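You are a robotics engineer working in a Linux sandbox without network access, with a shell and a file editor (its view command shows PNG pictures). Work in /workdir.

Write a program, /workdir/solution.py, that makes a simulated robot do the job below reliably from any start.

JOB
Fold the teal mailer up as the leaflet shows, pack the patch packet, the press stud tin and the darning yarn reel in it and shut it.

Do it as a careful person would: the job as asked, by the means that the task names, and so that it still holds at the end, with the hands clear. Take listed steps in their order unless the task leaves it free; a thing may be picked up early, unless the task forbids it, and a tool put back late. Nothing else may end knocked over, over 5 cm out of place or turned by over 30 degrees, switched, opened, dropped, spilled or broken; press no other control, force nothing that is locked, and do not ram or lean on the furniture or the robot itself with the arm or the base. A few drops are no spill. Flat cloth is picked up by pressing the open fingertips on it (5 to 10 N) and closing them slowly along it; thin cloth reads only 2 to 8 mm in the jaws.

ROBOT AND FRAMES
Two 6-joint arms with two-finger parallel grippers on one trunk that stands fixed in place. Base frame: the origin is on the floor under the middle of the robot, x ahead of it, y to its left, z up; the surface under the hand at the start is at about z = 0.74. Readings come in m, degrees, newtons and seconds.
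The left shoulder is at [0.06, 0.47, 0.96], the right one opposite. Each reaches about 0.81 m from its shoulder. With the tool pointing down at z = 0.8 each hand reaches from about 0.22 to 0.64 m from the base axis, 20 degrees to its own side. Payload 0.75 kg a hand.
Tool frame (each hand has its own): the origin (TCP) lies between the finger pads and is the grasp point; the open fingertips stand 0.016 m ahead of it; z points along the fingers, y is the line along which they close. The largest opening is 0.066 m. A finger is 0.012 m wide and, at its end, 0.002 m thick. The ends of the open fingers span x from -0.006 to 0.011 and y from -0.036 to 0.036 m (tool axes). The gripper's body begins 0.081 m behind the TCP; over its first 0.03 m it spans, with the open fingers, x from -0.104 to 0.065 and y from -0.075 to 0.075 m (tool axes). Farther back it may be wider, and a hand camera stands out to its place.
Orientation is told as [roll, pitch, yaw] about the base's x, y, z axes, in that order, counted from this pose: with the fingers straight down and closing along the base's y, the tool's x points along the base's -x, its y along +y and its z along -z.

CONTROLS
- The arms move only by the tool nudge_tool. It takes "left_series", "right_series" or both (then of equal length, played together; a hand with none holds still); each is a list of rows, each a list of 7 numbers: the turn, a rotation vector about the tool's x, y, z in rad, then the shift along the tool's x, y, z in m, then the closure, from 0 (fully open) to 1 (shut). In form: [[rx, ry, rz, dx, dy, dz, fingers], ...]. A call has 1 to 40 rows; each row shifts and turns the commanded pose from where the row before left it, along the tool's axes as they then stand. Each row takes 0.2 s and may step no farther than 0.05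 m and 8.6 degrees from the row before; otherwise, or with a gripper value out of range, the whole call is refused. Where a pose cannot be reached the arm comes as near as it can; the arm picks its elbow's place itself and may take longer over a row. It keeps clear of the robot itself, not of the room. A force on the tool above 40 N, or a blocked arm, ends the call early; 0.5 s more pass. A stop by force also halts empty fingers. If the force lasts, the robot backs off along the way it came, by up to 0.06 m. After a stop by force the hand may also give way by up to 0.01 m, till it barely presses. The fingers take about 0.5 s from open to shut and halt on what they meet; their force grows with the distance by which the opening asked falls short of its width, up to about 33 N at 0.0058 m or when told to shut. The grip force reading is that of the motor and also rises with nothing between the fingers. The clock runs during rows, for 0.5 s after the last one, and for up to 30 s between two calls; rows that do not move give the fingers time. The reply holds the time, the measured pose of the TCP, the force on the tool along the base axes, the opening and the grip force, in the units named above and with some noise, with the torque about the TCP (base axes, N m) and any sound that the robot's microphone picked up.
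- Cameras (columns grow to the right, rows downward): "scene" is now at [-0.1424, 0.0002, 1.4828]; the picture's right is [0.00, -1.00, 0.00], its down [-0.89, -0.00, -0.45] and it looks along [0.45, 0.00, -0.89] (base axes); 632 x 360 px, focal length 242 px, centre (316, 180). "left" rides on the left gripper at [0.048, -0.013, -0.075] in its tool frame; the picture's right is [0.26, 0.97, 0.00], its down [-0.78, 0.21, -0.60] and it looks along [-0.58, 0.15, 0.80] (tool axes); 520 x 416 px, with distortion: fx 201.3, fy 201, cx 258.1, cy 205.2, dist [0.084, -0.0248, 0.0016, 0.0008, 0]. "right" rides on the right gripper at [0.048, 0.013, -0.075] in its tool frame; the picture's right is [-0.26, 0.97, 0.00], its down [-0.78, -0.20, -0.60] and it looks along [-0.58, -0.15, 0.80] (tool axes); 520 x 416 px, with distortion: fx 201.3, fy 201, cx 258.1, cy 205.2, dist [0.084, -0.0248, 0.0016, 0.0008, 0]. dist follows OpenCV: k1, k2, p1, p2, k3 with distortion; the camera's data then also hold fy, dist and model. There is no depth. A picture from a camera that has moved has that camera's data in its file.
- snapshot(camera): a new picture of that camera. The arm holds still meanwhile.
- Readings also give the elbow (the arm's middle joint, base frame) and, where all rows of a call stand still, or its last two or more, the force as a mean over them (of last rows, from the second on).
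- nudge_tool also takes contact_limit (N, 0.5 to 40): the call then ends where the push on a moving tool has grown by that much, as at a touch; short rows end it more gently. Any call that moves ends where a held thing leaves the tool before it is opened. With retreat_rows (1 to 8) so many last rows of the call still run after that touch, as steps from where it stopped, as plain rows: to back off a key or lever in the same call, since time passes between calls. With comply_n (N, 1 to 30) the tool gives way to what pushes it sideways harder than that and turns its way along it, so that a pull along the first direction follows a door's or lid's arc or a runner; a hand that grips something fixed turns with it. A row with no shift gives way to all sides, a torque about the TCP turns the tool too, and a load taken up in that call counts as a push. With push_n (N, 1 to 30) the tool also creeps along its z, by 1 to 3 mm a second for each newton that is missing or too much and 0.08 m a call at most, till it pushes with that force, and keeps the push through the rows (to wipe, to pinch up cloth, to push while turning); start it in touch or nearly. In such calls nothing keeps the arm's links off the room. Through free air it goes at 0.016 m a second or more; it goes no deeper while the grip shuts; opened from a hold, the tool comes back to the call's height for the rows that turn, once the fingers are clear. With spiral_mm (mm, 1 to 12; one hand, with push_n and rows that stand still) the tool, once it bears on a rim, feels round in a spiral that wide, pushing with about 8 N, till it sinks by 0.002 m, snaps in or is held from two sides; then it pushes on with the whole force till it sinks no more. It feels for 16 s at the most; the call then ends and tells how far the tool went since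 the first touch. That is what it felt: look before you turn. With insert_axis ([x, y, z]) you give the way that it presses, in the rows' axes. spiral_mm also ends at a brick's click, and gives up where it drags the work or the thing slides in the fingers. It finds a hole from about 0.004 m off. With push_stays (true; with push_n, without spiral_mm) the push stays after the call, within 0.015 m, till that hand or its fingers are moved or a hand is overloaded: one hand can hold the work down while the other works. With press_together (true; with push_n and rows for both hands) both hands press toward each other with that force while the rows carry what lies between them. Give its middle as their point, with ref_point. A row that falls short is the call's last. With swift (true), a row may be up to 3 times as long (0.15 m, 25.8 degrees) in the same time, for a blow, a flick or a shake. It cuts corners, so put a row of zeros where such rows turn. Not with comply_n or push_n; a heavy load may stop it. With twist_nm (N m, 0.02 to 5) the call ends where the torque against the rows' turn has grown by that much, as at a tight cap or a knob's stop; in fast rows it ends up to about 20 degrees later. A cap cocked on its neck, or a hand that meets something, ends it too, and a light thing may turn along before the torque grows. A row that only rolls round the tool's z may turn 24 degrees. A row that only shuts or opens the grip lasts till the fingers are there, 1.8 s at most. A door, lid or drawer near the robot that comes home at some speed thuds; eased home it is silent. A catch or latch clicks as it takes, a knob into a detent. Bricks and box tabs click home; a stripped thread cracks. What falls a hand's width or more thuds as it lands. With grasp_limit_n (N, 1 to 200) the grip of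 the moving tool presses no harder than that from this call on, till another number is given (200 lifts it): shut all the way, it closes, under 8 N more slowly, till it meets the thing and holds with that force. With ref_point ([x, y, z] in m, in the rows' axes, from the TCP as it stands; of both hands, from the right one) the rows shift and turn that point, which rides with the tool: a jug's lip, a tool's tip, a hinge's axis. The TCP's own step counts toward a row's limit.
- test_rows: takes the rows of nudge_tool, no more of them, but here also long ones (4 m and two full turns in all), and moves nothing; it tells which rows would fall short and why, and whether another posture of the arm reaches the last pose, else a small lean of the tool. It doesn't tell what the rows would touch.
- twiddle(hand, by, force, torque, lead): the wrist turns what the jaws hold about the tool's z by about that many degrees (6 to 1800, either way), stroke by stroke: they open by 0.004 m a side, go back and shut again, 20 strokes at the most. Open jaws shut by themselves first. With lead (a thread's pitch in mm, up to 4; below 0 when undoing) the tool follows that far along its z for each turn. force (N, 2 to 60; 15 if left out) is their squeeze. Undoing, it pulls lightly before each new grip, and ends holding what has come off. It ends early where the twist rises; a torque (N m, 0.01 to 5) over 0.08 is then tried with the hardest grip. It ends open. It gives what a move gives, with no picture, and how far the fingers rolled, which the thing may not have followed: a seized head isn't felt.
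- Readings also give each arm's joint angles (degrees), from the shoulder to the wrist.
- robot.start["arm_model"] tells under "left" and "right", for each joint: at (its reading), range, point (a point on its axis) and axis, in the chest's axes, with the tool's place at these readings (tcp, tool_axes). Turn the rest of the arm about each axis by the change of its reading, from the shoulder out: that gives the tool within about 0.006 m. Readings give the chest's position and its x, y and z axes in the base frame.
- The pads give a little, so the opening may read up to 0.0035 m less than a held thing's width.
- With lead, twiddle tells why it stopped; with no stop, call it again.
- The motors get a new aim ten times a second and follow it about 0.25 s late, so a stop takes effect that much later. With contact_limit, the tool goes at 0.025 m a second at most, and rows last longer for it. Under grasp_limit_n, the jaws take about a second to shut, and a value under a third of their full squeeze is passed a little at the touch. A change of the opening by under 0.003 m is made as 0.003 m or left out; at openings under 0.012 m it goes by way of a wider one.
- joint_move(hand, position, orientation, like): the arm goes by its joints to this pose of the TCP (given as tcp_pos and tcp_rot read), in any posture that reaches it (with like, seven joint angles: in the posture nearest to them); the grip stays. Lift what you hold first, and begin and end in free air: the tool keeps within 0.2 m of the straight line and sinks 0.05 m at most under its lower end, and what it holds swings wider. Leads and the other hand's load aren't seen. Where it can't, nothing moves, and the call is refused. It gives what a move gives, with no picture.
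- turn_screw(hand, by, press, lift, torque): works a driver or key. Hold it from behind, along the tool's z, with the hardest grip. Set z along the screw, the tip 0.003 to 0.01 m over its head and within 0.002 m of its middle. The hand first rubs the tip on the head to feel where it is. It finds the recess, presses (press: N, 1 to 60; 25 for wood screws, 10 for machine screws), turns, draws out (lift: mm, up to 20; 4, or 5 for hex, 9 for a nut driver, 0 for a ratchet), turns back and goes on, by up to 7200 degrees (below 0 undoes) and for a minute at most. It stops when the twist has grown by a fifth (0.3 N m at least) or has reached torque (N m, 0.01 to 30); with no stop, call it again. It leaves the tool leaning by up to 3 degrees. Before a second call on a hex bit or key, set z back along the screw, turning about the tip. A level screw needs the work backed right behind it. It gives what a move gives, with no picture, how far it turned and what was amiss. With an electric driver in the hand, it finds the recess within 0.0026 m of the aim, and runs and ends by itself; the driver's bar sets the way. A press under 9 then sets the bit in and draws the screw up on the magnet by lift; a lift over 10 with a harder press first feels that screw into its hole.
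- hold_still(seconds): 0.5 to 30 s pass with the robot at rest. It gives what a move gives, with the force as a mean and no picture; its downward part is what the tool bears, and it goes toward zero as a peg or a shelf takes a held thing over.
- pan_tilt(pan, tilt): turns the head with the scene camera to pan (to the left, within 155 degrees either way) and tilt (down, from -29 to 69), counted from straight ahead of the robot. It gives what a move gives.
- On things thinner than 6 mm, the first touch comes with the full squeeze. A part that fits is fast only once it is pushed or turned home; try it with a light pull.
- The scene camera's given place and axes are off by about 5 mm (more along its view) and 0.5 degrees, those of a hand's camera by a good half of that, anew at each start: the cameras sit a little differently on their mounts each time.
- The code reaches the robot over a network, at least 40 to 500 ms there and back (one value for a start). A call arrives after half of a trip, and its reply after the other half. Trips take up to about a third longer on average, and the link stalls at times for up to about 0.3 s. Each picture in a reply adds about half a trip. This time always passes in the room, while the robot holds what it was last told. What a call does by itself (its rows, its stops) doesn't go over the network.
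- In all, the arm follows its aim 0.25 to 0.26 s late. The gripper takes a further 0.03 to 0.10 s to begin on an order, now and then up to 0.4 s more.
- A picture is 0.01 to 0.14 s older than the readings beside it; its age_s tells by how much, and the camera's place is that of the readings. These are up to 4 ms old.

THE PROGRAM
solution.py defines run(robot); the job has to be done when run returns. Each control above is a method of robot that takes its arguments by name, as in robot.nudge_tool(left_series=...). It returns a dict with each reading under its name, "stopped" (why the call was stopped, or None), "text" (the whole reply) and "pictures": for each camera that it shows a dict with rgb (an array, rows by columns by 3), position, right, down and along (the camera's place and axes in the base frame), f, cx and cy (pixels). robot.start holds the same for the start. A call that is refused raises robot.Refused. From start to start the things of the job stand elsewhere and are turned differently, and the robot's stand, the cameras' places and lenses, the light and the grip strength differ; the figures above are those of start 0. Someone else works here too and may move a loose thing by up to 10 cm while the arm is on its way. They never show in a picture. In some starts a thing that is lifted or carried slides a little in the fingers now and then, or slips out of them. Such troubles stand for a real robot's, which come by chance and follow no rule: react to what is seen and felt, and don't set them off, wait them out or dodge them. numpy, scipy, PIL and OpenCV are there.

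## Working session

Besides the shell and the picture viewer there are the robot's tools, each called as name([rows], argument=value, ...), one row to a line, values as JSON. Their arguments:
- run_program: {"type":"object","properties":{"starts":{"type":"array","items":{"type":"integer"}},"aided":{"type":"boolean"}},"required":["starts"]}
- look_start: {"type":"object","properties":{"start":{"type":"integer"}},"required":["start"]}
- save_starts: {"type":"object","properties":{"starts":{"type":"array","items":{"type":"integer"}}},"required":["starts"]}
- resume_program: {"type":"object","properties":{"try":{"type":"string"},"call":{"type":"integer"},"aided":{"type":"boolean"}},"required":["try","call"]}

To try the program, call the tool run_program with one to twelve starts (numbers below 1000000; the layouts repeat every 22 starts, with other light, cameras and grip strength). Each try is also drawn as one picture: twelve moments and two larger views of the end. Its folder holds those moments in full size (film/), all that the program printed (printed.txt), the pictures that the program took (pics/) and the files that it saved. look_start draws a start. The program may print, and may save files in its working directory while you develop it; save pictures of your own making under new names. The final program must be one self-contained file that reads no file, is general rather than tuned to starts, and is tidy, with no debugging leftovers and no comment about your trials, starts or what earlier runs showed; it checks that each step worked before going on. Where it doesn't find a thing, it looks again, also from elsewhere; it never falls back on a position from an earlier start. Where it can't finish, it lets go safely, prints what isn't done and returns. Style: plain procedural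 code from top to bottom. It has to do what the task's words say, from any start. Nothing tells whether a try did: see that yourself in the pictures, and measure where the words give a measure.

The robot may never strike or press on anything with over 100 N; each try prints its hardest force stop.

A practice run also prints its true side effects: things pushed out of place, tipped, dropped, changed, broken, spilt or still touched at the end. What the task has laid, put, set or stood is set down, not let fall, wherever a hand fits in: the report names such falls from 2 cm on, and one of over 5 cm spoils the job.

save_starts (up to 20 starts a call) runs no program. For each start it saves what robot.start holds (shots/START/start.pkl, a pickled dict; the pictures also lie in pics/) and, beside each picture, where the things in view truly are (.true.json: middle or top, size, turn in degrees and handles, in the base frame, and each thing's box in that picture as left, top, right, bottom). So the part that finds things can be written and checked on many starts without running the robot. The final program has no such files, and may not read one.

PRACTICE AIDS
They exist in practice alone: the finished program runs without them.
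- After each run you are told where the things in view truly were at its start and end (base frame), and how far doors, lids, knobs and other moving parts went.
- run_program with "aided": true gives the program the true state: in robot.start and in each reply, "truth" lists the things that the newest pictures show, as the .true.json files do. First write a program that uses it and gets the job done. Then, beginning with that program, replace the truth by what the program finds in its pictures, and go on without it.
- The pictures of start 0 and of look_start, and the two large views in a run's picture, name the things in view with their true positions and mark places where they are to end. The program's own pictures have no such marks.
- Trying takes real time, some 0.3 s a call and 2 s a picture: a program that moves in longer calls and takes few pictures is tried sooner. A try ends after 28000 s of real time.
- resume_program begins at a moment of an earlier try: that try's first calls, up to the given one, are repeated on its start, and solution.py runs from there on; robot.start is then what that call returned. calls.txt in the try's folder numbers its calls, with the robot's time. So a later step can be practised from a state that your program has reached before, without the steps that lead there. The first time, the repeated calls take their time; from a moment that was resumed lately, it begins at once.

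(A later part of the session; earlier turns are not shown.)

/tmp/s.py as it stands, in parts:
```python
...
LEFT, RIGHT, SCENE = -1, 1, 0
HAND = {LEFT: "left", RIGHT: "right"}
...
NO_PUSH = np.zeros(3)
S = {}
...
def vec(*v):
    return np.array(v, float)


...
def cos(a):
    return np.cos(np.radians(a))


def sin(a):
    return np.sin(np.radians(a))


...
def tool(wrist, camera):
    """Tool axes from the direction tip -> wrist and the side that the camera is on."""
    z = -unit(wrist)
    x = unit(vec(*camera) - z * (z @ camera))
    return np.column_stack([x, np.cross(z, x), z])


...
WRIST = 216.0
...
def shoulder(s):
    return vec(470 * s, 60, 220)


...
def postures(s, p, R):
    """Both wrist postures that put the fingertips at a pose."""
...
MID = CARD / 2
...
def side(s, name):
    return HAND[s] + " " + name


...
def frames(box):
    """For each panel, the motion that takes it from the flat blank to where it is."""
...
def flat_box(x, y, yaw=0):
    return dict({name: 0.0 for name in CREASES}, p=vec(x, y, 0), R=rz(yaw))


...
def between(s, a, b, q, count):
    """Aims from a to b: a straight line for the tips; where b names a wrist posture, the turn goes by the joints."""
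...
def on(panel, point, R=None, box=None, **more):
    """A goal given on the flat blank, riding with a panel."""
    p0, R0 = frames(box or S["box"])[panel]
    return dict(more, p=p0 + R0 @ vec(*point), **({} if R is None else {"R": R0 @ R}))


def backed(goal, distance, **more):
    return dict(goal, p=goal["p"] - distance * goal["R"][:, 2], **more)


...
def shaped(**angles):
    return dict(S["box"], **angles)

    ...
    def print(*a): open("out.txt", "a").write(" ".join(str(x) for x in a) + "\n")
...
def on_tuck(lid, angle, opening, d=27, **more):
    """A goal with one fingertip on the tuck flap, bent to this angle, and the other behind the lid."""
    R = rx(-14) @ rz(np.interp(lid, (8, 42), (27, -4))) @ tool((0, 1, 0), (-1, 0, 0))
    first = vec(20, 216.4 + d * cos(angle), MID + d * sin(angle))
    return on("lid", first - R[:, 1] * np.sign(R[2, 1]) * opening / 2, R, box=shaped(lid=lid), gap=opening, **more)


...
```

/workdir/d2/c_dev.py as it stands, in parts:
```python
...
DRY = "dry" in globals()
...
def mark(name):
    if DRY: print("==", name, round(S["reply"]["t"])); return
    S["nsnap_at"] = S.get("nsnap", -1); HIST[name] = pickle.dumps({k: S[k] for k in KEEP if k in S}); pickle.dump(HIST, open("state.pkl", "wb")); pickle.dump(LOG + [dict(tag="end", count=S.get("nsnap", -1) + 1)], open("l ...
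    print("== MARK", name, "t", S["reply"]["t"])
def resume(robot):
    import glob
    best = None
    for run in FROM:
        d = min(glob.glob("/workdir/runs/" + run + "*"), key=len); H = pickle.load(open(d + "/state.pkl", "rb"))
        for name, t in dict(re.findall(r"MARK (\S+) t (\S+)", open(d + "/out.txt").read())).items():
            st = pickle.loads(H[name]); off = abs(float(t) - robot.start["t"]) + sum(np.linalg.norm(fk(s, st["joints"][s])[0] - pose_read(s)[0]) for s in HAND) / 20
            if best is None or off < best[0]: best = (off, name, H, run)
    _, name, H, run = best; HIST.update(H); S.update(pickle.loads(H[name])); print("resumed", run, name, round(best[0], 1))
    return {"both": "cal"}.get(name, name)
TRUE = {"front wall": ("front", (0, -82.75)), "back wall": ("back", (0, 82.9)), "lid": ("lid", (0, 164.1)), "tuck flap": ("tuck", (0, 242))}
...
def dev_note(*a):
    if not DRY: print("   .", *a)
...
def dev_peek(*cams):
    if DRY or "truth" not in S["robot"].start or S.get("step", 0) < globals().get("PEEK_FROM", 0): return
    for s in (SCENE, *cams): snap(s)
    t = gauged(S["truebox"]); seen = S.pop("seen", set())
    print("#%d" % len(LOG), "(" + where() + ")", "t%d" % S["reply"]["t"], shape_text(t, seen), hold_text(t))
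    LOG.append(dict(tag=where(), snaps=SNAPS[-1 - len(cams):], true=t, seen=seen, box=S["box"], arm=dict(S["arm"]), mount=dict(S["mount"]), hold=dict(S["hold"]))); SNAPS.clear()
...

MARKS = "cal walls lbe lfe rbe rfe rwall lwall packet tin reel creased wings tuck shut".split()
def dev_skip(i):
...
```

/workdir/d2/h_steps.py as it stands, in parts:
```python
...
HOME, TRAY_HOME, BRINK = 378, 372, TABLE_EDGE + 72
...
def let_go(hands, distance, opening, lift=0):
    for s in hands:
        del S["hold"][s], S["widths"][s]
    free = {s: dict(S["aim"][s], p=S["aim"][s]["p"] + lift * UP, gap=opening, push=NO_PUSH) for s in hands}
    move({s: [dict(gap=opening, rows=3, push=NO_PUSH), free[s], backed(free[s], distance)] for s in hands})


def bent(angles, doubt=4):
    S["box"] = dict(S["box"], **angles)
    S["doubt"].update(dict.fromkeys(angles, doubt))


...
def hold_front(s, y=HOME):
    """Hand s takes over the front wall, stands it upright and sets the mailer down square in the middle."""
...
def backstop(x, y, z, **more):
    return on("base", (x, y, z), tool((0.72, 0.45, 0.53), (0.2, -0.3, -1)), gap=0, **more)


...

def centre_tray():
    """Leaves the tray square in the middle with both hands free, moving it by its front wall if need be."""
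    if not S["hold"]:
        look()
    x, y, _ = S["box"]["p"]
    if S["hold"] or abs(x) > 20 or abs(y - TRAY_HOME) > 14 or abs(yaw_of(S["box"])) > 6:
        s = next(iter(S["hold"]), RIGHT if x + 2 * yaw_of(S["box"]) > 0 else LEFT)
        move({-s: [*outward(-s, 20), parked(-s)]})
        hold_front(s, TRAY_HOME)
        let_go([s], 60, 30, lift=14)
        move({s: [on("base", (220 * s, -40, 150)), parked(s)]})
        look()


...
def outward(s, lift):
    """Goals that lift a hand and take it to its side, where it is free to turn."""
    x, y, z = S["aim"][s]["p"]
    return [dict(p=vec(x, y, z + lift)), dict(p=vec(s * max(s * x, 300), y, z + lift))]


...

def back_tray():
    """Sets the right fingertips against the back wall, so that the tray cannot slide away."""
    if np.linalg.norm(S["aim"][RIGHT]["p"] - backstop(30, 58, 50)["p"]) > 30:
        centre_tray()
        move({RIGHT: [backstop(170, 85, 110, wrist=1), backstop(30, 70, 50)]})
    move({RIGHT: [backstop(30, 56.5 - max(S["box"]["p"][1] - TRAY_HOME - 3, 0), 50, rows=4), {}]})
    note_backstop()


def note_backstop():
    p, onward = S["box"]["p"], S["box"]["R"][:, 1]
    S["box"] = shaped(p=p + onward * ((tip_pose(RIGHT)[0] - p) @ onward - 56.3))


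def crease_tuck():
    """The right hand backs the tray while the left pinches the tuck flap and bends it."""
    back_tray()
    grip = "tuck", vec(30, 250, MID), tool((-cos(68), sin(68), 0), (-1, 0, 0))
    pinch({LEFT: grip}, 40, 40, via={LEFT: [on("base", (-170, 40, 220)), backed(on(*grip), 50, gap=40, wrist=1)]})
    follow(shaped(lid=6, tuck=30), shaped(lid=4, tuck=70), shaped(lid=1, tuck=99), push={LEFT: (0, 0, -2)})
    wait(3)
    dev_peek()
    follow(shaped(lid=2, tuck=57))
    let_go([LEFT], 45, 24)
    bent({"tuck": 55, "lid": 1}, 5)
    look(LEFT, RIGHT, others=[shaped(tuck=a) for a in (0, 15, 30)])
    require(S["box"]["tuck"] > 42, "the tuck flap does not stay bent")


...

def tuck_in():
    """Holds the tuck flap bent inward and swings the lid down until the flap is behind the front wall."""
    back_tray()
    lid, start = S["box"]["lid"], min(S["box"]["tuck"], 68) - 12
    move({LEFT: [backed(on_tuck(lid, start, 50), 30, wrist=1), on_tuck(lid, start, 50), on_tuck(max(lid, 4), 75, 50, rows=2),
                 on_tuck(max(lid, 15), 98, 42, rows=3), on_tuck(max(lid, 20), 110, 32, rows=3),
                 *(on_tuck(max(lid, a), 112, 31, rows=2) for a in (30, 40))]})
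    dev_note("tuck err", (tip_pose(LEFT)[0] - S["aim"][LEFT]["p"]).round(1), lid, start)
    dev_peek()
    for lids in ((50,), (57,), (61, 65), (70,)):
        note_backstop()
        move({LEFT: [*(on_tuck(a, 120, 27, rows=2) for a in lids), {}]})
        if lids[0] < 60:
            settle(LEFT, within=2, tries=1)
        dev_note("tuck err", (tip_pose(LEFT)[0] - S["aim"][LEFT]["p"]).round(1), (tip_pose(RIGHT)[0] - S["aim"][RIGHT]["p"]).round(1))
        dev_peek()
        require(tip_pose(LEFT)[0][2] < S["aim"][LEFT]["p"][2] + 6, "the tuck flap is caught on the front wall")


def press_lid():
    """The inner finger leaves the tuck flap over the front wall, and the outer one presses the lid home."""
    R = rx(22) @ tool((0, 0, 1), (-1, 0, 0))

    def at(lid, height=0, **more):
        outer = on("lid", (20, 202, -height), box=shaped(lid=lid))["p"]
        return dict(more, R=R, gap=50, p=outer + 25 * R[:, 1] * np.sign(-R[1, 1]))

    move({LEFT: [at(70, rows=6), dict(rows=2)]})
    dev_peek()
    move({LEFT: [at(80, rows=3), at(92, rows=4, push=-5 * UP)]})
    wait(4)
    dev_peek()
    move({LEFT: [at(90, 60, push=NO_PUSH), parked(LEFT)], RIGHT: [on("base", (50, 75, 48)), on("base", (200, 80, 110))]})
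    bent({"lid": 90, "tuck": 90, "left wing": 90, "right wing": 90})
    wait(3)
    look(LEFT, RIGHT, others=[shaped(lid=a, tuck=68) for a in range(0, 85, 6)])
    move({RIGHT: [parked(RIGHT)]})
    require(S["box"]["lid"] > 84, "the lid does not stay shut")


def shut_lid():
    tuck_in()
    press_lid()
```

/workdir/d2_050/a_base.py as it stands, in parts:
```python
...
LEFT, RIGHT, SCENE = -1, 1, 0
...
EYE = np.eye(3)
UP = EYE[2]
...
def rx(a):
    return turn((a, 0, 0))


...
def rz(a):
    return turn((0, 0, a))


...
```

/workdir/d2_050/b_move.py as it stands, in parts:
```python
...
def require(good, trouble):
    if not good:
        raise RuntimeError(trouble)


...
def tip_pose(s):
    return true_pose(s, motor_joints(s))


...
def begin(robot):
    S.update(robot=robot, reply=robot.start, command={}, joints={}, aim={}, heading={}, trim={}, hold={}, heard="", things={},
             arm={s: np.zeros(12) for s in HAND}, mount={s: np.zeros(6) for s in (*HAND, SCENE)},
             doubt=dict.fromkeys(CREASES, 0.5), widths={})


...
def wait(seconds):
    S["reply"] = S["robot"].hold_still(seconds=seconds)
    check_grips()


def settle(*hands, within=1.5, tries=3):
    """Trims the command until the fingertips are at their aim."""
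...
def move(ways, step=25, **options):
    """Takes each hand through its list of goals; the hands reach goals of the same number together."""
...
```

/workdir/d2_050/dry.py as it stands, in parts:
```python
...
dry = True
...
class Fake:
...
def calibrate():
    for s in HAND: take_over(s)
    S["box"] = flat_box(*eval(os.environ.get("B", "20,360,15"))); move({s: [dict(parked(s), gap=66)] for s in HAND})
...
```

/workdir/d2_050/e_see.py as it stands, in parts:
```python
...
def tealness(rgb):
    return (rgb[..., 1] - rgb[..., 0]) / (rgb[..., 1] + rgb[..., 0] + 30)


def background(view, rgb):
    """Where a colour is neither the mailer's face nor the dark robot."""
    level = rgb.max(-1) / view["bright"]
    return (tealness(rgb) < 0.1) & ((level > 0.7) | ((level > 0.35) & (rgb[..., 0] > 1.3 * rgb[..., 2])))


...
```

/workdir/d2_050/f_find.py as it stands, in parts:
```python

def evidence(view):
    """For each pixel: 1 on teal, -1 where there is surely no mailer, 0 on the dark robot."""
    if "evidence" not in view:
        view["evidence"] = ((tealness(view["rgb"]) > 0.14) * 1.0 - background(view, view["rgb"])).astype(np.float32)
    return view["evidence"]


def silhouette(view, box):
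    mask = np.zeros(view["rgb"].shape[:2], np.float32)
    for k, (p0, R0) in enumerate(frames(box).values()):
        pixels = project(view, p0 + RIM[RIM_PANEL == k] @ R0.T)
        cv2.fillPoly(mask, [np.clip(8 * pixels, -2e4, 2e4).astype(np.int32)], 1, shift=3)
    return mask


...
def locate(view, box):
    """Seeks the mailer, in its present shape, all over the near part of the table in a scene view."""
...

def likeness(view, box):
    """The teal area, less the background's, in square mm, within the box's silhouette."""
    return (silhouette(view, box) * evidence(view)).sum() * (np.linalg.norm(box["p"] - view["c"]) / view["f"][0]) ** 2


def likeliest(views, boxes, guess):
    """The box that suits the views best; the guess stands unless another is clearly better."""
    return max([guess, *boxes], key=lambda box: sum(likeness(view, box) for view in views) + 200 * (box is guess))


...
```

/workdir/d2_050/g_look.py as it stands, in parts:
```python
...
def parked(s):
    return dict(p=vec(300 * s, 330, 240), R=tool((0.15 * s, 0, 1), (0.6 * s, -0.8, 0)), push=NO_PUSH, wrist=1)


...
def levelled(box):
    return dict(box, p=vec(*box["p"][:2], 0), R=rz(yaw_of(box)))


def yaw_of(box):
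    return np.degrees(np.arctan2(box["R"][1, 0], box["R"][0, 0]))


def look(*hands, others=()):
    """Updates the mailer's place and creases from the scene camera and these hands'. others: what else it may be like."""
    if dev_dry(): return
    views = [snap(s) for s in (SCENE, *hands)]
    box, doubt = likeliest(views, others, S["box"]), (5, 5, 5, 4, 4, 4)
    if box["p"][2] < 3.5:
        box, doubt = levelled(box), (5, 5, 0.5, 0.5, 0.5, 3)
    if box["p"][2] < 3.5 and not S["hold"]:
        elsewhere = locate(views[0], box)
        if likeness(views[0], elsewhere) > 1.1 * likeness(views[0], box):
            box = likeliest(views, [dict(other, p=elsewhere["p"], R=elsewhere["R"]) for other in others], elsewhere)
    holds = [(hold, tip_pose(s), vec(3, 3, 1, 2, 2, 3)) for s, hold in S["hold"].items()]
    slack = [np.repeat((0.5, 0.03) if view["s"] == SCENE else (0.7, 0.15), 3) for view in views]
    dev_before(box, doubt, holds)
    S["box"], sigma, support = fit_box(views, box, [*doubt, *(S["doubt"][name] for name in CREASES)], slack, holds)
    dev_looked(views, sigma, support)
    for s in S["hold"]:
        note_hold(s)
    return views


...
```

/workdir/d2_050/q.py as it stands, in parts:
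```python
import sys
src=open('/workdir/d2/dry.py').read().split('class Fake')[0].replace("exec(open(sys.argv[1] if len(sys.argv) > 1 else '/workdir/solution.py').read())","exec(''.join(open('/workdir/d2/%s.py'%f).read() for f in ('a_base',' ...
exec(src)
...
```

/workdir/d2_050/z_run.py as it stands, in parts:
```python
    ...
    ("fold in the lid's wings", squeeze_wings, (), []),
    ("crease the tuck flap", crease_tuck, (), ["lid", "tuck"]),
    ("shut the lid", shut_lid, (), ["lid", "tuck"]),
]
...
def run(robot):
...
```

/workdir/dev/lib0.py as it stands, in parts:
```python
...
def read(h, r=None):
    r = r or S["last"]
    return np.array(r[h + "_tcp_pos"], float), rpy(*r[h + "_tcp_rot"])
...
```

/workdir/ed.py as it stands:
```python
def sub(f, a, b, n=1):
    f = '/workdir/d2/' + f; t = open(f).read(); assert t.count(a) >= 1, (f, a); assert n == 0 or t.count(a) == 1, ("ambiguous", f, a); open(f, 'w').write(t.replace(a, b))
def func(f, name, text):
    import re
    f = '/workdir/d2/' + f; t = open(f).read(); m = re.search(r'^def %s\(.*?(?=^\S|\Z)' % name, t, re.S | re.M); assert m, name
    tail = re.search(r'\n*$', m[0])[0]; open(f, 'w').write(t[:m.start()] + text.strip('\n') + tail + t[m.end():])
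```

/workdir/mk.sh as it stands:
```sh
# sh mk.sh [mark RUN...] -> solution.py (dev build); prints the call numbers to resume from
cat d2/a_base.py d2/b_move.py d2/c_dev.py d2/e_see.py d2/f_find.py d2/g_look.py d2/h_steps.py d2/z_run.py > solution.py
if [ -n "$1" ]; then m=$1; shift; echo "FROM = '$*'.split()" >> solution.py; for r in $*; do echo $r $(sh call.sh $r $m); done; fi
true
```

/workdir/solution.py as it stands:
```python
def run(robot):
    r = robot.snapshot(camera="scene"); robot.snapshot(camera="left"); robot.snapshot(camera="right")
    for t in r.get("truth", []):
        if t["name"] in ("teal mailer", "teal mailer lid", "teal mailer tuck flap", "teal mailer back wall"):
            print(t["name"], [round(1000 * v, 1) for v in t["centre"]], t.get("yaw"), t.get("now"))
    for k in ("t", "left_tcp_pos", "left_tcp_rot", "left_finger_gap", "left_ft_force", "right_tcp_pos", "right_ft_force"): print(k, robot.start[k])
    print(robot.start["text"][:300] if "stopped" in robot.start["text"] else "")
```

View /workdir/v/a.png

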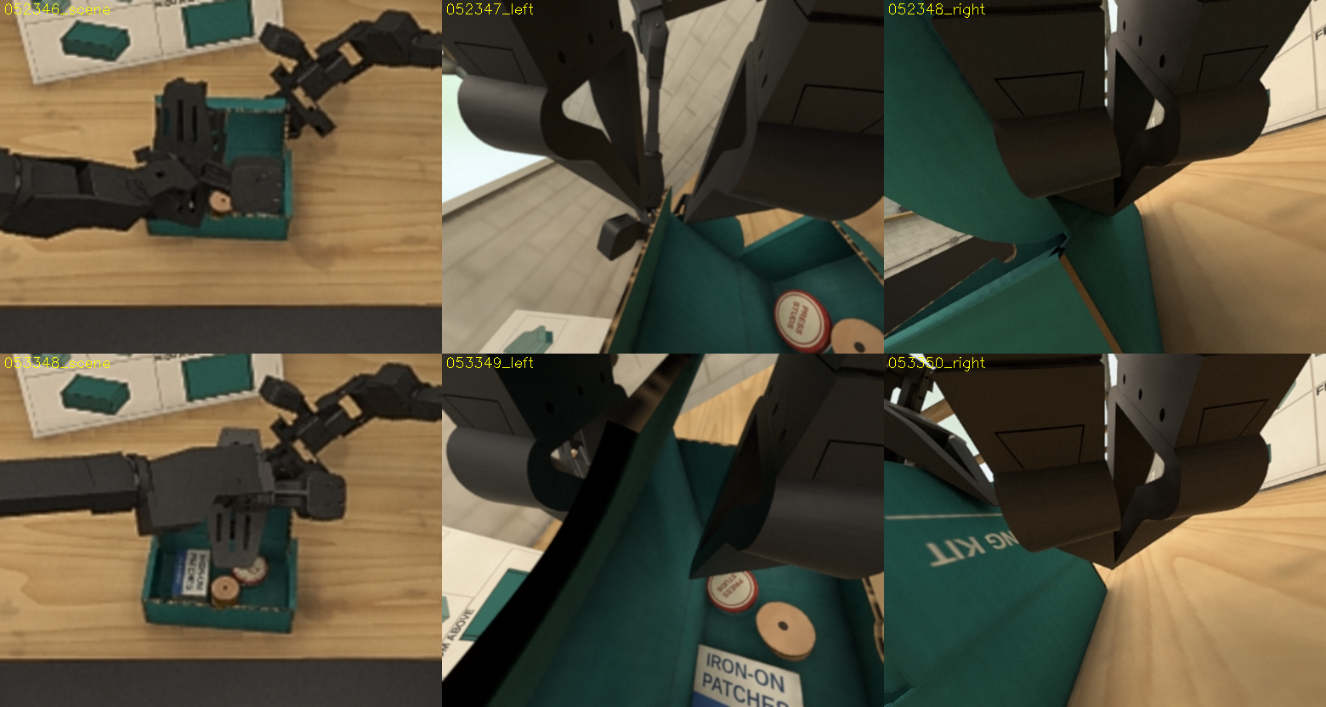

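```bash
cd /workdir && cp final_050.py solution.py && cat d2/dry.py && cat > d2/t9.py <<'EOF'
exec(open('/workdir/d2/vt.py').read())
for f in ('g_look','h_steps'): exec(open('/workdir/d2/%s.py'%f).read())
B=dict(flat_box(0,372),front=90,back=90,lid=2,tuck=55,**{side(s,k):a for s in HAND for k,a in (('front ear',90),('back ear',90),('outer',90),('top',90),('inner',90),('wing',95))})
S['box']=B
grip = "tuck", vec(30, 250, MID), tool((-cos(68), sin(68), 0), (-1, 0, 0))
a=backed(dict(on(*grip,box=shaped(tuck=57)),gap=24,push=NO_PUSH),45)
def show(a,b):
    b=dict(a,**b); q=postures(LEFT,a['p'],a['R'])[0]
    for g in [a]+between(LEFT,a,b,q,10)[0]:
        p0,R0=frames(B)['tuck']; tips=[(g['p']+k*g['gap']/2*g['R'][:,1]-p0)@R0-(0,267.5,1.4) for k in (1,-1)]
        print(g['p'],*tips,postures(LEFT,g['p'],g['R'])[0],round(np.linalg.norm(g['p']-WRIST*g['R'][:,2]-shoulder(LEFT))))
    return b
if __name__=='__main__':
    b=show(a,backed(on_tuck(2,43,50),30,wrist=1)); b.pop('wrist'); print(); show(b,on_tuck(2,43,50))
EOF
python3 d2/t9.py
```

```text
# dry run: python3 d2/dry.py  (runs solution.py on a perfect fake robot, prints clearances per move)
import sys, functools, pickle
from scipy.spatial import ConvexHull
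dry = True
exec(open(sys.argv[1] if len(sys.argv) > 1 else '/workdir/solution.py').read())
def boxpts(x, y, z): return [(a, b, c) for a in x for b in y for c in z]
def hulls(s, gap):
    g = gap / 2; H = {}
    for t, k in ((1, "f+"), (-1, "f-")):
        H[k] = boxpts((-6, 6), (t * g, t * (g + 2)), (16,)) + boxpts((-22, 24), (t * g, t * (g + 19)), (-47,)) + boxpts((-22, 28), (t * g, t * (g + 23)), (-58,)) + boxpts((-22, 20), (t * g, t * (g + 23)), (-81,))
    H["rail"] = boxpts((-24, 20), (-75, 75), (-81, -111)); H["motor"] = boxpts((-28, 28), (-32, 32), (-111, -222)); y = 15 * s
    H["cam"] = boxpts((42, 65), (y - 12, y + 12), (-73, -97)) + boxpts((20,), (y - 5, y + 5), (-90, -98))
    H["bump"] = [(x, y, z) for y in (-21, 21) for x, z in ((-63, -114), (-102, -96), (-111, -117), (-73, -140), (-30, -114), (-30, -135))]
    return {k: np.array(v, float) - [0, 0, 16] for k, v in H.items()}
def _samp(P, d=7):
    P = np.array(P, float); out = []
    for a, b in zip(P, np.roll(P, -1, 0)):
        k = max(1, int(np.linalg.norm(b - a) / 4)); out += [a + (b - a) * i / k for i in range(k)]
    out += [(x, y) for x in np.arange(P[:, 0].min() + 2, P[:, 0].max(), d) for y in np.arange(P[:, 1].min() + 2, P[:, 1].max(), d) if cv2.pointPolygonTest(P.astype(np.float32), (x, y), False) > 0]
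    return np.c_[np.array(out), np.full(len(out), 1.4)]
SAMP = {k: _samp(v[3]) for k, v in PANELS.items()}
@functools.lru_cache(None)
def planes(s, gap): return {k: np.unique(ConvexHull(v).equations.round(4), axis=0) for k, v in hulls(s, gap).items()}
@functools.lru_cache(None)
def hpts(s, gap):
    o = []
    for v in hulls(s, gap).values():
        for t in ConvexHull(v).simplices:
            a, b, c = v[t]; o += [a, b, c] + [x * u + y * (1 - u) for u in (.25, .5, .75) for x, y in ((a, b), (b, c), (a, c))]
    return np.unique(np.array(o).round(1), axis=0)
def dist(s, aim, P, parts):
    Q = (P - aim["p"]) @ aim["R"]; best = (999, "", 0)
    for k, E in planes(s, max(3, round(aim["gap"]))).items():
        if k[0] not in parts: continue
        d = (Q @ E[:, :3].T + E[:, 3]).max(1); i = d.argmin()
        if d[i] < best[0]: best = (d[i], k, i)
    return best
FRAMES = []
def dev_check(tracks, shapes):
    n = max(len(t) for t in tracks.values()); W = {}; qs = dict(S["joints"])
    def note(k, v, what=""):
        if k not in W or v < W[k][0]: W[k] = (v, what)
    for i in range(n):
        box = shapes[i] if shapes else S.get("box") or flat_box(0, 350); F = frames(box)
        C = np.vstack([SAMP[k] @ F[k][1].T + F[k][0] for k in PANELS]); N = np.concatenate([[k] * len(SAMP[k]) for k in PANELS])
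        aims = {s: tracks[s][min(i, len(tracks[s]) - 1)] if s in tracks else S["aim"][s] for s in HAND}
        pts = {s: hpts(s, max(3, round(a["gap"]))) @ a["R"].T + a["p"] for s, a in aims.items()}
        FRAMES.append((box, aims))
        if shapes: note("boxz", C[:, 2].min() - 1.4, short(N[C[:, 2].argmin()]))
        note("hands", min(dist(LEFT, aims[LEFT], pts[RIGHT], "frmcb")[0], dist(RIGHT, aims[RIGHT], pts[LEFT], "frmcb")[0]), "@%d" % i)
        for s in tracks:
            h = HAND[s][0].upper(); a = aims[s]; P = pts[s]; body = hpts(s, max(3, round(a["gap"])))[:, 2] < -45
            d, k, j = dist(s, a, C, "rmcb"); note(h + "body", d - 1.4, "%s/%s@%d" % (k, short(N[j]), i))
            m = N != (S["hold"][s][0] if s in S["hold"] else "")
            d, k, j = dist(s, a, C[m], "f"); note(h + "fing", d - 1.4, "%s@%d" % (short(N[m][j]), i))
            note(h + "table", P[body, 2].min()); note(h + "plat", np.maximum(P[:, 1] - 179, P[:, 2] - 95).min())
            q = ik(s, a["p"], a["R"], qs[s]); note(h + "jump", 25 - abs(q - qs[s]).max(), "@%d" % i); qs[s] = q
            mg = np.minimum(JOINT_HIGH - q, q - JOINT_LOW); note(h + "joint", mg.min(), "q%d=%d@%d" % (mg.argmin(), q[mg.argmin()], i)); note(h + "q4", abs(q[4]))
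            note(h + "reach", 605 - np.linalg.norm(a["p"] - WRIST * a["R"][:, 2] - shoulder(s)))
    lim = dict(boxz=-1, hands=25, body=18, fing=4, table=25, plat=20, jump=3, joint=8, q4=12, reach=25)
    import inspect; fr = [f for f in inspect.stack() if f.function not in ("dev_check", "move", "follow", "<module>")][0]
    bad = " ".join("%s=%.0f%s" % (k, v, "(" + w + ")" if w else "") for k, (v, w) in W.items() if v < lim[k if k in lim else k[1:]])
    if bad: print("  f%d-%d %s:%d" % (len(FRAMES) - n, len(FRAMES) - 1, fr.function, fr.lineno), bad)
class Fake:
    class Refused(Exception): pass
    def __init__(self):
        self.start = pickle.load(open('/workdir/shots/6/start.pkl', 'rb')); self.r = dict(self.start)
    def nudge_tool(self, left_series=None, right_series=None, **kw):
        self.r = dict(self.r, t=self.r["t"] + 0.2 * len(left_series or right_series) + 0.8, stopped=None, text="click click")
        for s in HAND:
            q = S["joints"][s]; p, R = fk(s, q); h = HAND[s]
            self.r[h + "_tcp_pos"] = TO_TABLE.T @ (p - TIP * R[:, 2] + TABLE_Z * UP) / 1000
            self.r[h + "_tcp_rot"] = Rotation.from_matrix(TO_TABLE.T @ R @ np.diag([-1., 1, -1])).as_euler("xyz", degrees=True)
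            self.r[h + "_joint angles"] = np.insert(q, 2, 0); self.r[h + "_finger_gap"] = max(S["aim"][s]["gap"], S["widths"].get(s, 2.2)) / 1000
        return self.r
    def joint_move(self, **kw): return self.r
    def pan_tilt(self, **kw): return self.r
    def hold_still(self, seconds): return self.r
def draw(idx, name='/workdir/v/a.png'):
    rows = []
    for i in idx:
        box, aims = FRAMES[i]; F = frames(box); row = []
        for V in (np.array([[1, 0, 0], [0, -1, 0]]), np.array([[1, 0, 0], [0, 0, -1]]), np.array([[0, 1, 0], [0, 0, -1]])):
            im = np.full((300, 480, 3), 255, np.uint8); f = lambda P: (((P - [0, 375, 0]) @ V.T) * 0.8 + [240, 170 if V[1, 1] else 290]).astype(np.int32)
            for k, v in PANELS.items(): cv2.polylines(im, [f(np.c_[v[3], np.full(len(v[3]), 1.4)] @ F[k][1].T + F[k][0])], True, (120, 120, 0))
            for s, a in aims.items():
                for P in hulls(s, a["gap"]).values(): cv2.polylines(im, [cv2.convexHull(f(P @ a["R"].T + a["p"]))], True, (0, 0, 200) if s > 0 else (200, 0, 0))
            cv2.putText(im, str(i), (3, 15), 0, 0.5, (0, 0, 0)); row.append(im)
        rows.append(np.hstack(row))
    cv2.imwrite(name, np.vstack(rows))
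import os
def calibrate():
    for s in HAND: take_over(s)
    S["box"] = flat_box(*eval(os.environ.get("B", "20,360,15"))); move({s: [dict(parked(s), gap=66)] for s in HAND})
STEPS[0] = ("cal", calibrate, (), [])
run(Fake())
pickle.dump(FRAMES, open('/workdir/dev/frames.pkl', 'wb'))
if len(sys.argv) > 2: draw([int(a) for a in sys.argv[2:]])
[ 13.1 357.8 202.5] [13.1 24.6 -9.4] [13.1 23.8 14.6] [ 72.6  23.1 100.8 -84.2  40.5  32.5] 430
[ 12.5 365.3 202.7] [ 11.7  17.6 -14.9] [13.3 18.2 11.7] [ 73.1  26.3  92.5 -70.9  48.   24.1] 460
[ 11.8 372.9 202.8] [ 10.1  10.1 -20.2] [13.5 13.2  8.6] [ 72.3  29.6  83.3 -58.9  55.3  16. ] 490
[ 11.1 380.4 202.9] [  8.5   2.1 -25.4] [13.8  8.6  5.3] [ 70.5  32.9  73.7 -47.9  62.2   8.2] 518
[ 10.4 388.  203. ] [  6.7  -6.4 -30.1] [14.1  4.7  1.6] [ 67.8  36.1  64.2 -37.5  68.7   0.9] 542
[  9.8 395.5 203.2] [  5.1 -15.5 -34.3] [14.4  1.2 -2.6] [ 64.4  39.1  55.3 -27.4  74.6  -6. ] 562
[  9.1 403.1 203.3] [  3.7 -24.9 -37.9] [14.4 -1.9 -7.5] [ 60.5  41.8  47.8 -17.1  79.3 -12.5] 575
[  8.4 410.6 203.4] [  2.9 -34.5 -40.8] [ 13.9  -4.8 -12.9] [ 56.1  43.9  42.4  -6.5  82.3 -19.1] 584
[  7.7 418.2 203.5] [  3.  -44.1 -43.4] [ 12.5  -7.8 -18.8] [ 51.5  45.3  39.7   4.5  83.5 -26.4] 587
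[  7.1 425.7 203.7] [  4.1 -53.3 -45.8] [ 10.  -11.1 -24.9] [ 46.9  46.2  39.5  15.9  83.1 -35.2] 587
[  6.4 433.3 203.8] [  6.4 -61.8 -48.5] [  6.4 -15.1 -30.6] [ 42.5  47.2  40.5  27.7  82.2 -46. ] 586

[  6.4 433.3 203.8] [  6.4 -61.8 -48.5] [  6.4 -15.1 -30.6] [ 42.5  47.2  40.5  27.7  82.2 -46. ] 586
[  7.7 432.7 201.2] [  7.7 -62.7 -46. ] [  7.7 -16.1 -28.1] [ 42.6  47.4  40.8  27.7  81.8 -46. ] 586
[  9.1 432.2 198.5] [  9.1 -63.7 -43.5] [  9.1 -17.  -25.6] [ 42.8  47.5  40.9  27.7  81.5 -46.1] 586
[ 10.5 431.6 195.9] [ 10.5 -64.7 -41. ] [ 10.5 -18.  -23.1] [ 42.9  47.7  41.1  27.7  81.1 -46.1] 585
[ 11.8 431.  193.3] [ 11.8 -65.6 -38.5] [ 11.8 -18.9 -20.6] [ 43.   47.9  41.3  27.7  80.7 -46.2] 585
[ 13.2 430.5 190.7] [ 13.2 -66.6 -36. ] [ 13.2 -19.9 -18.1] [ 43.2  48.1  41.4  27.7  80.3 -46.2] 585
[ 14.6 429.9 188.1] [ 14.6 -67.5 -33.5] [ 14.6 -20.9 -15.6] [ 43.3  48.2  41.6  27.7  80.  -46.2] 585
[ 15.9 429.4 185.5] [ 15.9 -68.5 -31. ] [ 15.9 -21.8 -13.1] [ 43.5  48.4  41.7  27.7  79.6 -46.3] 585
[ 17.3 428.8 182.9] [ 17.3 -69.5 -28.5] [ 17.3 -22.8 -10.6] [ 43.6  48.6  41.8  27.7  79.3 -46.3] 584
[ 18.6 428.3 180.2] [ 18.6 -70.4 -26. ] [ 18.6 -23.7  -8.1] [ 43.7  48.8  41.9  27.7  78.9 -46.3] 584
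[ 20.  427.7 177.6] [ 20.  -71.4 -23.5] [ 20.  -24.7  -5.6] [ 43.9  49.1  42.   27.7  78.6 -46.3] 584
```

```bash
cd /workdir && python3 - <<'EOF'
exec(open('ed.py').read())
func('f_find.py','evidence','''
def evidence(view):
    """For each pixel: 1 on teal, -1 where there is surely no mailer, 0 on the dark robot and on what teal encloses."""
    if "evidence" not in view:
        teal = (tealness(view["rgb"]) > 0.14).astype(np.uint8)
        outlines, _ = cv2.findContours(teal, cv2.RETR_EXTERNAL, cv2.CHAIN_APPROX_SIMPLE)
        enclosed = cv2.drawContours(teal.copy(), outlines, -1, 1, cv2.FILLED)
        view["evidence"] = teal.astype(np.float32) - (background(view, view["rgb"]) & (enclosed == 0))
    return view["evidence"]
''')
func('f_find.py','likeness','''
def likeness(views, box):
    """The teal area, less the background's, in square mm, within the box's silhouettes."""
    return sum((silhouette(view, box) * evidence(view)).sum() * (np.linalg.norm(box["p"] - view["c"]) / view["f"][0]) ** 2
               for view in views)
''')
sub('f_find.py','sum(likeness(view, box) for view in views) + 200','likeness(views, box) + 200')
sub('g_look.py','''        elsewhere = locate(views[0], box)
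        if likeness(views[0], elsewhere) > 1.1 * likeness(views[0], box):
            box = likeliest(views, [dict(other, p=elsewhere["p"], R=elsewhere["R"]) for other in others], elsewhere)
''','''        guess, *shapes = (locate(views[0], levelled(shape)) for shape in (S["box"], *others))
        moved = likeliest(views, shapes, guess)
        if likeness(views, moved) > 1.06 * likeness(views, box):
            box = moved
''')
func('h_steps.py','centre_tray','''
def slide_tray():
    """Takes the tray between the fingertips of both hands and slides it to the middle."""
    at = lambda s, x, z, box, **more: on("base", (x * s, 0, z), tool((s * sin(50), 0, cos(50)), (0, 0, -1)), box=box, gap=60, **more)
    box, place = S["box"], vec(*S["box"]["p"][:2], yaw_of(S["box"]))
    way = [flat_box(*(place + u * (vec(0, TRAY_HOME, 0) - place))) for u in np.linspace(0.25, 1, 4)]
    move({s: [at(s, 170, 110, box, wrist=1), at(s, 110, 30, box)] for s in HAND})
    settle(LEFT, RIGHT, within=3, tries=1)
    move({s: [*(at(s, 98, 30, spot, rows=4, push=vec(-7 * s, 0, 0)) for spot in (box, *way)), {},
              at(s, 115, 30, way[-1], rows=3, push=NO_PUSH), at(s, 200, 110, way[-1])] for s in HAND})
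    S["box"] = shaped(p=way[-1]["p"], R=EYE)


def centre_tray():
    """Leaves the tray square in the middle, with both hands free."""
    for s in list(S["hold"]):
        move({-s: [*outward(-s, 20), parked(-s)]})
        hold_front(s, TRAY_HOME)
        let_go([s], 60, 30, lift=14)
        move({s: [on("base", (220 * s, -40, 150)), parked(s)]})
    for _ in range(3):
        look()
        if (abs(vec(*S["box"]["p"][:2], yaw_of(S["box"])) - (0, TRAY_HOME, 0)) < (20, 14, 6)).all():
            return
        slide_tray()
        move({s: [parked(s)] for s in HAND})
    require(False, "the tray does not come to stand square")
''')
func('h_steps.py','back_tray','''
def look_at_lid():
    """Both hands look from the sides, where the lid and its tuck flap stand out against the table."""
    shapes = [(0, 0), (0, 15), (0, 30), *((lid, 62) for lid in range(0, 61, 6)), (66, 105), (74, 100), (82, 94), (90, 88)]
    move({s: [dict(p=vec(230 * s, 380, 150), R=tool((0.82 * s, 0, 0.57), (0, -1, 0)), gap=66, wrist=1), {}] for s in HAND})
    S["doubt"].update(lid=4, tuck=6)
    look(LEFT, RIGHT, others=[shaped(lid=lid, tuck=tuck) for lid, tuck in shapes])


def back_tray():
    """Sets the right fingertips against the back wall, so that the tray cannot slide away."""
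    centre_tray()
    move({RIGHT: [backstop(170, 85, 110, wrist=1), backstop(30, 70, 50),
                  backstop(30, 56.5 - max(S["box"]["p"][1] - TRAY_HOME - 3, 0), 50, rows=4), {}]})
    settle(RIGHT, within=3, tries=1)
    note_backstop()


def leave_tray():
    move({LEFT: [dict(p=S["aim"][LEFT]["p"] + 30 * UP), parked(LEFT)], RIGHT: [backstop(50, 75, 48), backstop(200, 80, 110)]})
''')
sub('h_steps.py','''    """The right hand backs the tray while the left pinches the tuck flap and bends it."""
    back_tray()
''','''    """The right hand backs the tray while the left pinches the tuck flap and bends it."""
    look_at_lid()
    back_tray()
''')
sub('h_steps.py','''    bent({"tuck": 55, "lid": 1}, 5)
    look(LEFT, RIGHT, others=[shaped(tuck=a) for a in (0, 15, 30)])
''','''    bent({"tuck": 55, "lid": 1})
    leave_tray()
    look_at_lid()
''')
func('h_steps.py','tuck_in','''
def tuck_in():
    """Holds the tuck flap bent inward and swings the lid down until the flap is behind the front wall."""
    lid, start = S["box"]["lid"], min(S["box"]["tuck"], 68) - 12
    move({LEFT: [dict(parked(LEFT), gap=50), backed(on_tuck(lid, start, 50, 70), 35, wrist=1), backed(on_tuck(lid, start, 50), 30),
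                 on_tuck(lid, start, 50), on_tuck(max(lid, 4), 75, 50, rows=2), on_tuck(max(lid, 15), 98, 42, rows=3),
                 on_tuck(max(lid, 20), 110, 32, rows=3), *(on_tuck(max(lid, a), 112, 31, rows=2) for a in (30, 40))]})
    dev_note("tuck err", (tip_pose(LEFT)[0] - S["aim"][LEFT]["p"]).round(1), round(lid), round(start))
    dev_peek()
    dev_shove("tuck")
    for lids in ((50,), (57,), (61, 65), (70,)):
        note_backstop()
        move({LEFT: [*(on_tuck(a, 120, 27, rows=2) for a in lids), {}]})
        if lids[0] < 60:
            settle(LEFT, within=2, tries=1)
        dev_note("tuck err", (tip_pose(LEFT)[0] - S["aim"][LEFT]["p"]).round(1), (tip_pose(RIGHT)[0] - S["aim"][RIGHT]["p"]).round(1))
        dev_peek()
        dev_shove("tuck%d" % lids[-1])
        require(tip_pose(LEFT)[0][2] < S["aim"][LEFT]["p"][2] + 6, "the tuck flap is caught")
    note_backstop()
    move({LEFT: [on_lid(70, 30, rows=6), on_lid(70, 50, rows=2), dict(rows=2)]})
    dev_peek()
''')
func('h_steps.py','press_lid','''
def on_lid(lid, opening, height=0, **more):
    """A goal with one fingertip on the lid, near its free edge, and the other in front of it."""
    R, first = rx(22) @ tool((0, 0, 1), (-1, 0, 0)), on("lid", (20, 202, -height), box=shaped(lid=lid))["p"]
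    return dict(more, R=R, gap=opening, p=first - R[:, 1] * np.sign(R[1, 1]) * opening / 2)
''')
func('h_steps.py','shut_lid','''
def shut_lid():
    """Tucks the flap in, unless it is in already, and presses the lid home."""
    look_at_lid()
    back_tray()
    if S["box"]["lid"] < 63:
        tuck_in()
    else:
        move({LEFT: [parked(LEFT), on_lid(70, 50, 40, wrist=1)]})
    move({LEFT: [on_lid(80, 50, rows=3), on_lid(92, 50, rows=4, push=-5 * UP)]})
    wait(4)
    dev_peek()
    move({LEFT: [on_lid(90, 50, 40, push=NO_PUSH)]})
    bent({"lid": 90, "tuck": 88})
    leave_tray()
    look_at_lid()
    require(S["box"]["lid"] > 84, "the lid does not stay shut")
''')
sub('z_run.py','crease_tuck, (), ["lid", "tuck"]','crease_tuck, (), []')
sub('z_run.py','shut_lid, (), ["lid", "tuck"]','shut_lid, (), []')
open('/workdir/d2/c_dev.py','a').write('''
def dev_shove(tag):
    """dev: raises a false alarm at a chosen moment, after dragging the tray with the left hand"""
    if DRY or not S.get("fault") or S["fault"][0][0] != tag: return
    _, shift = S["fault"].pop(0); print("   FAULT", tag, shift)
    if any(shift): move({LEFT: [dict(p=S["aim"][LEFT]["p"] + shift, rows=8)]})
    require(False, "injected alarm")
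''')
EOF
cat d2/mkf.py; sh mk.sh && python3 d2/dry.py | tail -32
```

```text
# python3 d2/mkf.py "{layout: [(tag, hand), ...]}" : appends a FAULTS table to solution.py
import sys
dry=True
for f in ('a_base','b_move','c_dev'): exec(open('/workdir/d2/%s.py'%f).read())
F={dev_layout(n):f for n,f in eval(sys.argv[1]).items()}; print(F)
open('/workdir/solution.py','a').write("FAULTS = %r\n"%F)
  f710-716 let_go:1062 Rfing=-0(Rinner@2)
  f819-834 set_down:1434 Lbody=16(cam/lid@13)
  f835-871 set_down:1437 Lbody=18(cam/Lwing@0)
== packet 245
  f925-940 set_down:1434 Rbody=15(cam/lid@13)
  f941-977 set_down:1437 Rbody=16(cam/lid@0)
== tin 275
== reel 310
  f1117-1122 pinch:1051 Lfing=0(Lwing@3) Rfing=0(Rwing@3)
  f1133-1141 crease_wings:1518 hands=24(@8) Lbody=13(rail/tuck@8)
  f1142-1150 crease_wings:1518 hands=23(@7) Rbody=13(rail/tuck@8)
  f1160-1165 let_go:1062 Lfing=1(Lwing@0) Rfing=1(Rwing@0)
== creased 329
  f1166-1201 squeeze_wings:1535 Lfing=-8(Lwing@34) Rfing=-8(Rwing@33)
  f1202-1213 squeeze_wings:1539 Lfing=-9(Lwing@2) Rfing=-8(Rwing@2)
== wings 340
  f1228-1252 back_tray:1556 Rbody=12(rail/Rwing@23) Rfing=-2(back@23) Rjoint=6(q1=61@19)
  f1253-1272 pinch:1042 Lreach=16
  f1273-1274 pinch:1049 hands=19(@1) Lreach=19
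  f1275-1280 pinch:1051 hands=20(@0) Lfing=0(tuck@3) Lreach=20
  f1281-1299 crease_tuck:1577 Lbody=10(rail/front@18) Lplat=-4
  f1307-1312 let_go:1062 Lfing=3(tuck@0)
  f1313-1328 leave_tray:1563 Rjoint=7(q1=60@1)
== tuck 374
  f1345-1369 back_tray:1556 Rbody=12(rail/Rwing@23) Rfing=-2(back@23) Rjoint=6(q1=61@19)
  f1370-1407 tuck_in:1598 hands=23(@25) Lbody=17(cam/tuck@33) Lfing=-9(tuck@35) Lreach=14
  f1414-1418 tuck_in:1606 Lplat=16
  f1419-1421 tuck_in:1606 Lplat=10
  f1422-1431 tuck_in:1614 Lplat=12
  f1441-1456 leave_tray:1563 Rjoint=7(q1=60@1)
== shut 409
The mailer is folded, packed and shut.
```

```bash
cd /workdir && python3 - <<'EOF'
exec(open('ed.py').read())
sub('h_steps.py','''    look_at_lid()
    back_tray()
    grip''','''    back_tray()
    grip''')
sub('h_steps.py','''    look_at_lid()
    back_tray()
    if S["box"]["lid"] < 63:''','''    dev_displace()
    look_at_lid()
    if S["box"]["tuck"] < 42:
        crease_tuck()
        mark("tuck")
    back_tray()
    if S["box"]["lid"] < 63:''')
sub('h_steps.py','"""Tucks the flap in, unless it is in already, and presses the lid home."""','"""Creases the tuck flap and tucks it in, as far as that is still to do, and presses the lid home."""')
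sub('z_run.py','''    ("crease the tuck flap", crease_tuck, (), []),
    ("shut the lid",''','''    ("tuck the flap in and shut the lid",''')
sub('c_dev.py','creased wings tuck shut','creased wings shut')
sub('c_dev.py','''return {"both": "cal"}.get(name, name)''','''S["fault"] = list(globals().get("FAULT_FOR", {}).get(run, []))
    return {"both": "cal", "tuck": "wings"}.get(name, name)''')
open('/workdir/d2/c_dev.py','a').write('''
def dev_displace():
    """dev: slides the tray away and forgets about it"""
    if DRY or not S.get("fault") or S["fault"][0][0] != "displace": return
    _, to = S["fault"].pop(0); print("   FAULT displace", to); look_at_lid()
    at = lambda s, x, z, box, **more: on("base", (x * s, 0, z), tool((s * sin(50), 0, cos(50)), (0, 0, -1)), box=box, gap=60, **more)
    box, place = S["box"], vec(*S["box"]["p"][:2], yaw_of(S["box"]))
    way = [flat_box(*(place + u * (vec(*to) - place))) for u in np.linspace(0.25, 1, 4)]
    move({s: [at(s, 170, 110, box, wrist=1), at(s, 110, 30, box)] for s in HAND}); settle(LEFT, RIGHT, within=3, tries=1)
    move({s: [*(at(s, 98, 30, spot, rows=4, push=vec(-7 * s, 0, 0)) for spot in (box, *way)), {}, at(s, 115, 30, way[-1], rows=3, push=NO_PUSH), at(s, 200, 110, way[-1]), parked(s)] for s in HAND})
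''')
EOF
cat > d2/t10.py <<'EOF'
import sys; sys.argv=sys.argv[:1]
src=open('/workdir/d2/dry.py').read().replace('run(Fake())','''
begin(Fake()); calibrate()
B=dict(flat_box(0,372),front=90,back=90,lid=40,tuck=65,**{side(s,k):a for s in HAND for k,a in (('front ear',90),('back ear',90),('outer',90),('top',90),('inner',90),('wing',95))})
for x,y,a in ((0,300,0),(100,372,0),(-100,372,0),(0,470,0),(70,440,25),(70,310,-25),(70,310,25),(70,440,-25)):
    print(x,y,a); S['box']=dict(B,p=vec(x,y,0),R=rz(a)); look_at_lid(); slide_tray(); move({s:[parked(s)] for s in HAND})
''')
exec(src)
EOF
sh mk.sh && python3 d2/t10.py
```

```text
0 300 0
  f35-63 slide_tray:1329 Lfing=-0(Louter@8) Rfing=-0(Router@8)Traceback (most recent call last):
  File "/workdir/d2/t10.py", line 8, in <module>
    exec(src)
    ~~~~^^^^^
  File "<string>", line 100, in <module>
  File "<string>", line 362, in move
  File "<string>", line 61, in dev_check
IndexError: list index out of range
```

```bash
cd /workdir && python3 - <<'EOF'
t=open('d2/t10.py').read()
t=t.replace("for x,y,a in (","def tst():\n  for x,y,a in (").replace("move({s:[parked(s)] for s in HAND})\n","move({s:[parked(s)] for s in HAND})\ntst()\n")
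open('d2/t10.py','w').write(t)
EOF
python3 d2/t10.py
```

```text
0 300 0
  f35-63 slide_tray:1329 Lfing=-0(Louter@8) Rfing=-0(Router@8)
100 372 0
  f105-133 slide_tray:1329 Lfing=0(Louter@3) Rbody=-16(rail/Rwing@19) Rfing=-12(Rwing@16)
-100 372 0
  f175-203 slide_tray:1329 Lbody=-16(rail/Lwing@19) Lfing=-12(lid@15) Rfing=1(Router@3)
0 470 0
  f245-273 slide_tray:1329 Lfing=-1(Louter@7) Rfing=-1(Router@17)
70 440 25
  f317-345 slide_tray:1329 Lfing=0(Louter@3) Rbody=4(rail/Rwing@19) Rfing=-11(Rinner@16)
70 310 -25
  f370-388 slide_tray:1327 Rplat=-18 Rjoint=-8(q5=-178@18)
  f389-417 slide_tray:1329 Lfing=0(Louter@3) Rbody=6(rail/lid@18) Rfing=-12(lid@16) Rplat=-18 Rjoint=-8(q5=-178@0)
70 310 25
  f442-476 slide_tray:1327 Lplat=-18 Ljoint=-10(q5=179@34)
  f477-505 slide_tray:1329 Lfing=0(Louter@3) Lplat=-18 Ljoint=-115(q3=-285@28) Rbody=3(rail/Rwing@19) Rfing=-11(Rwing@18)
  f506-546 tst:101 Lplat=-38 Ljoint=-105(q3=-274@0)
70 440 -25
  f557-575 slide_tray:1327 Ljoint=1(q1=66@18)
  f576-604 slide_tray:1329 Lfing=0(Louter@3) Ljoint=0(q1=66@3) Rbody=4(rail/Rwing@19) Rfing=-12(Rwing@19)
```

```bash
cd /workdir && cat > d2/t11.py <<'EOF'
exec(open('/workdir/d2/vt.py').read())
for lean,fwd in ((50,0),(50,0.2),(60,0),(60,0.2),(40,0)):
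  print('lean',lean,fwd)
  for x,y,a in ((0,372,0),(0,300,0),(0,470,0),(70,440,25),(70,310,-25),(70,310,25),(70,440,-25),(40,320,10),(40,320,-10)):
    o=[]
    for s in HAND:
        g=on("base",(98*s,0,30),tool((s*sin(lean),fwd,cos(lean)),(0,0,-1)),box=flat_box(x,y,a)); o.append(postures(s,g['p'],g['R'])[0].round())
    print('  ',x,y,a,*o)
EOF
python3 d2/t11.py | head -30
```

```text
lean 50 0
   0 372 0 [  34.   36.  114.   94.   40. -139.] [  34.   36.  114.   94.   40. -139.]
   0 300 0 [  41.   31.  127.  111.   38. -153.] [  41.   31.  127.  111.   38. -153.]
   0 470 0 [  27.   45.   92.   75.   45. -121.] [  27.   45.   92.   75.   45. -121.]
   70 440 25 [  48.   39.  107.  138.   19. -150.] [  18.   54.   73.   53.   72. -123.]
   70 310 -25 [  40.   47.   89.   67.   54. -122.] [  49.   25.  149.  163.   44. -178.]
   70 310 25 [  65.   32.  124. -180.   26.  180.] [  24.   38.  109.   65.   58. -140.]
   70 440 -25 [  32.   67.   46.   54.   71. -104.] [  31.   31.  128.  130.   34. -158.]
   40 320 10 [  49.   32.  124.  132.   31. -157.] [  29.   34.  120.   85.   47. -144.]
   40 320 -10 [  39.   38.  109.   87.   42. -135.] [  39.   28.  136.  127.   39. -164.]
lean 50 0.2
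   0 372 0 [  31.   40.  105.   76.   50. -134.] [  31.   40.  105.   76.   50. -134.]
   0 300 0 [  37.   34.  119.   88.   46. -145.] [  37.   34.  119.   88.   46. -145.]
   0 470 0 [  25.   51.   79.   63.   59. -119.] [  25.   51.   79.   63.   59. -119.]
   70 440 25 [  43.   41.  102.  105.   29. -132.] [  19.   62.   55.   47.   87. -124.]
   70 310 -25 [  39.   53.   75.   57.   68. -122.] [  39.   26.  145.  134.   45. -172.]
   70 310 25 [  58.   33.  123.  144.   29. -162.] [  25.   43.   98.   53.   69. -139.]
   70 440 -25 [ 31.  84.  11.  50.  93. -99.] [  25.   33.  122.  103.   40. -148.]
   40 320 10 [  44.   35.  118.  104.   38. -145.] [  28.   38.  110.   69.   56. -140.]
   40 320 -10 [  37.   43.   99.   71.   53. -131.] [  33.   31.  130.  101.   44. -154.]
lean 60 0
   0 372 0 [  31.   40.  116.  105.   50. -153.] [  31.   40.  116.  105.   50. -153.]
   0 300 0 [  38.   36.  129.  119.   52. -165.] [  38.   36.  129.  119.   52. -165.]
   0 470 0 [  24.   49.   93.   88.   52. -134.] [  24.   49.   93.   88.   52. -134.]
   70 440 25 [  47.   42.  111.  152.   34. -166.] [  16.   58.   71.   61.   78. -128.]
   70 310 -25 [  37.   50.   89.   77.   60. -133.] [ 48.  34. 151. 163.  64. 179.]
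   70 310 25 [  65.   36.  127. -180.   44.  180.] [  21.   43.  107.   71.   66. -147.]
   70 440 -25 [  29.   70.   45.   64.   74. -110.] [  29.   36.  130.  137.   49. -169.]
   40 320 10 [  47.   37.  127.  140.   47. -168.] [  26.   39.  120.   92.   57. -155.]
   40 320 -10 [  37.   42.  110.   98.   51. -148.] [  35.   34.  138.  132.   55. -173.]
```

```bash
cd /workdir && sh mk.sh wings 051_start33 051_start38 049_start22 049_start28 049_start35 049_start39 && cat >> solution.py <<'EOF'
PEEK_FROM = 13
FAULT_FOR = {"051_start38": [("displace", (20, 315, -8))], "049_start22": [("tuck", (0, -40, 0))], "049_start28": [("tuck57", (0, 0, 0))],
             "049_start35": [("tuck70", (0, 0, 0))], "049_start39": [("displace", (-70, 420, 15))]}
EOF
```

```text
051_start33 283
051_start38 303
049_start22 309
049_start28 285
049_start35 291
049_start39 291
```

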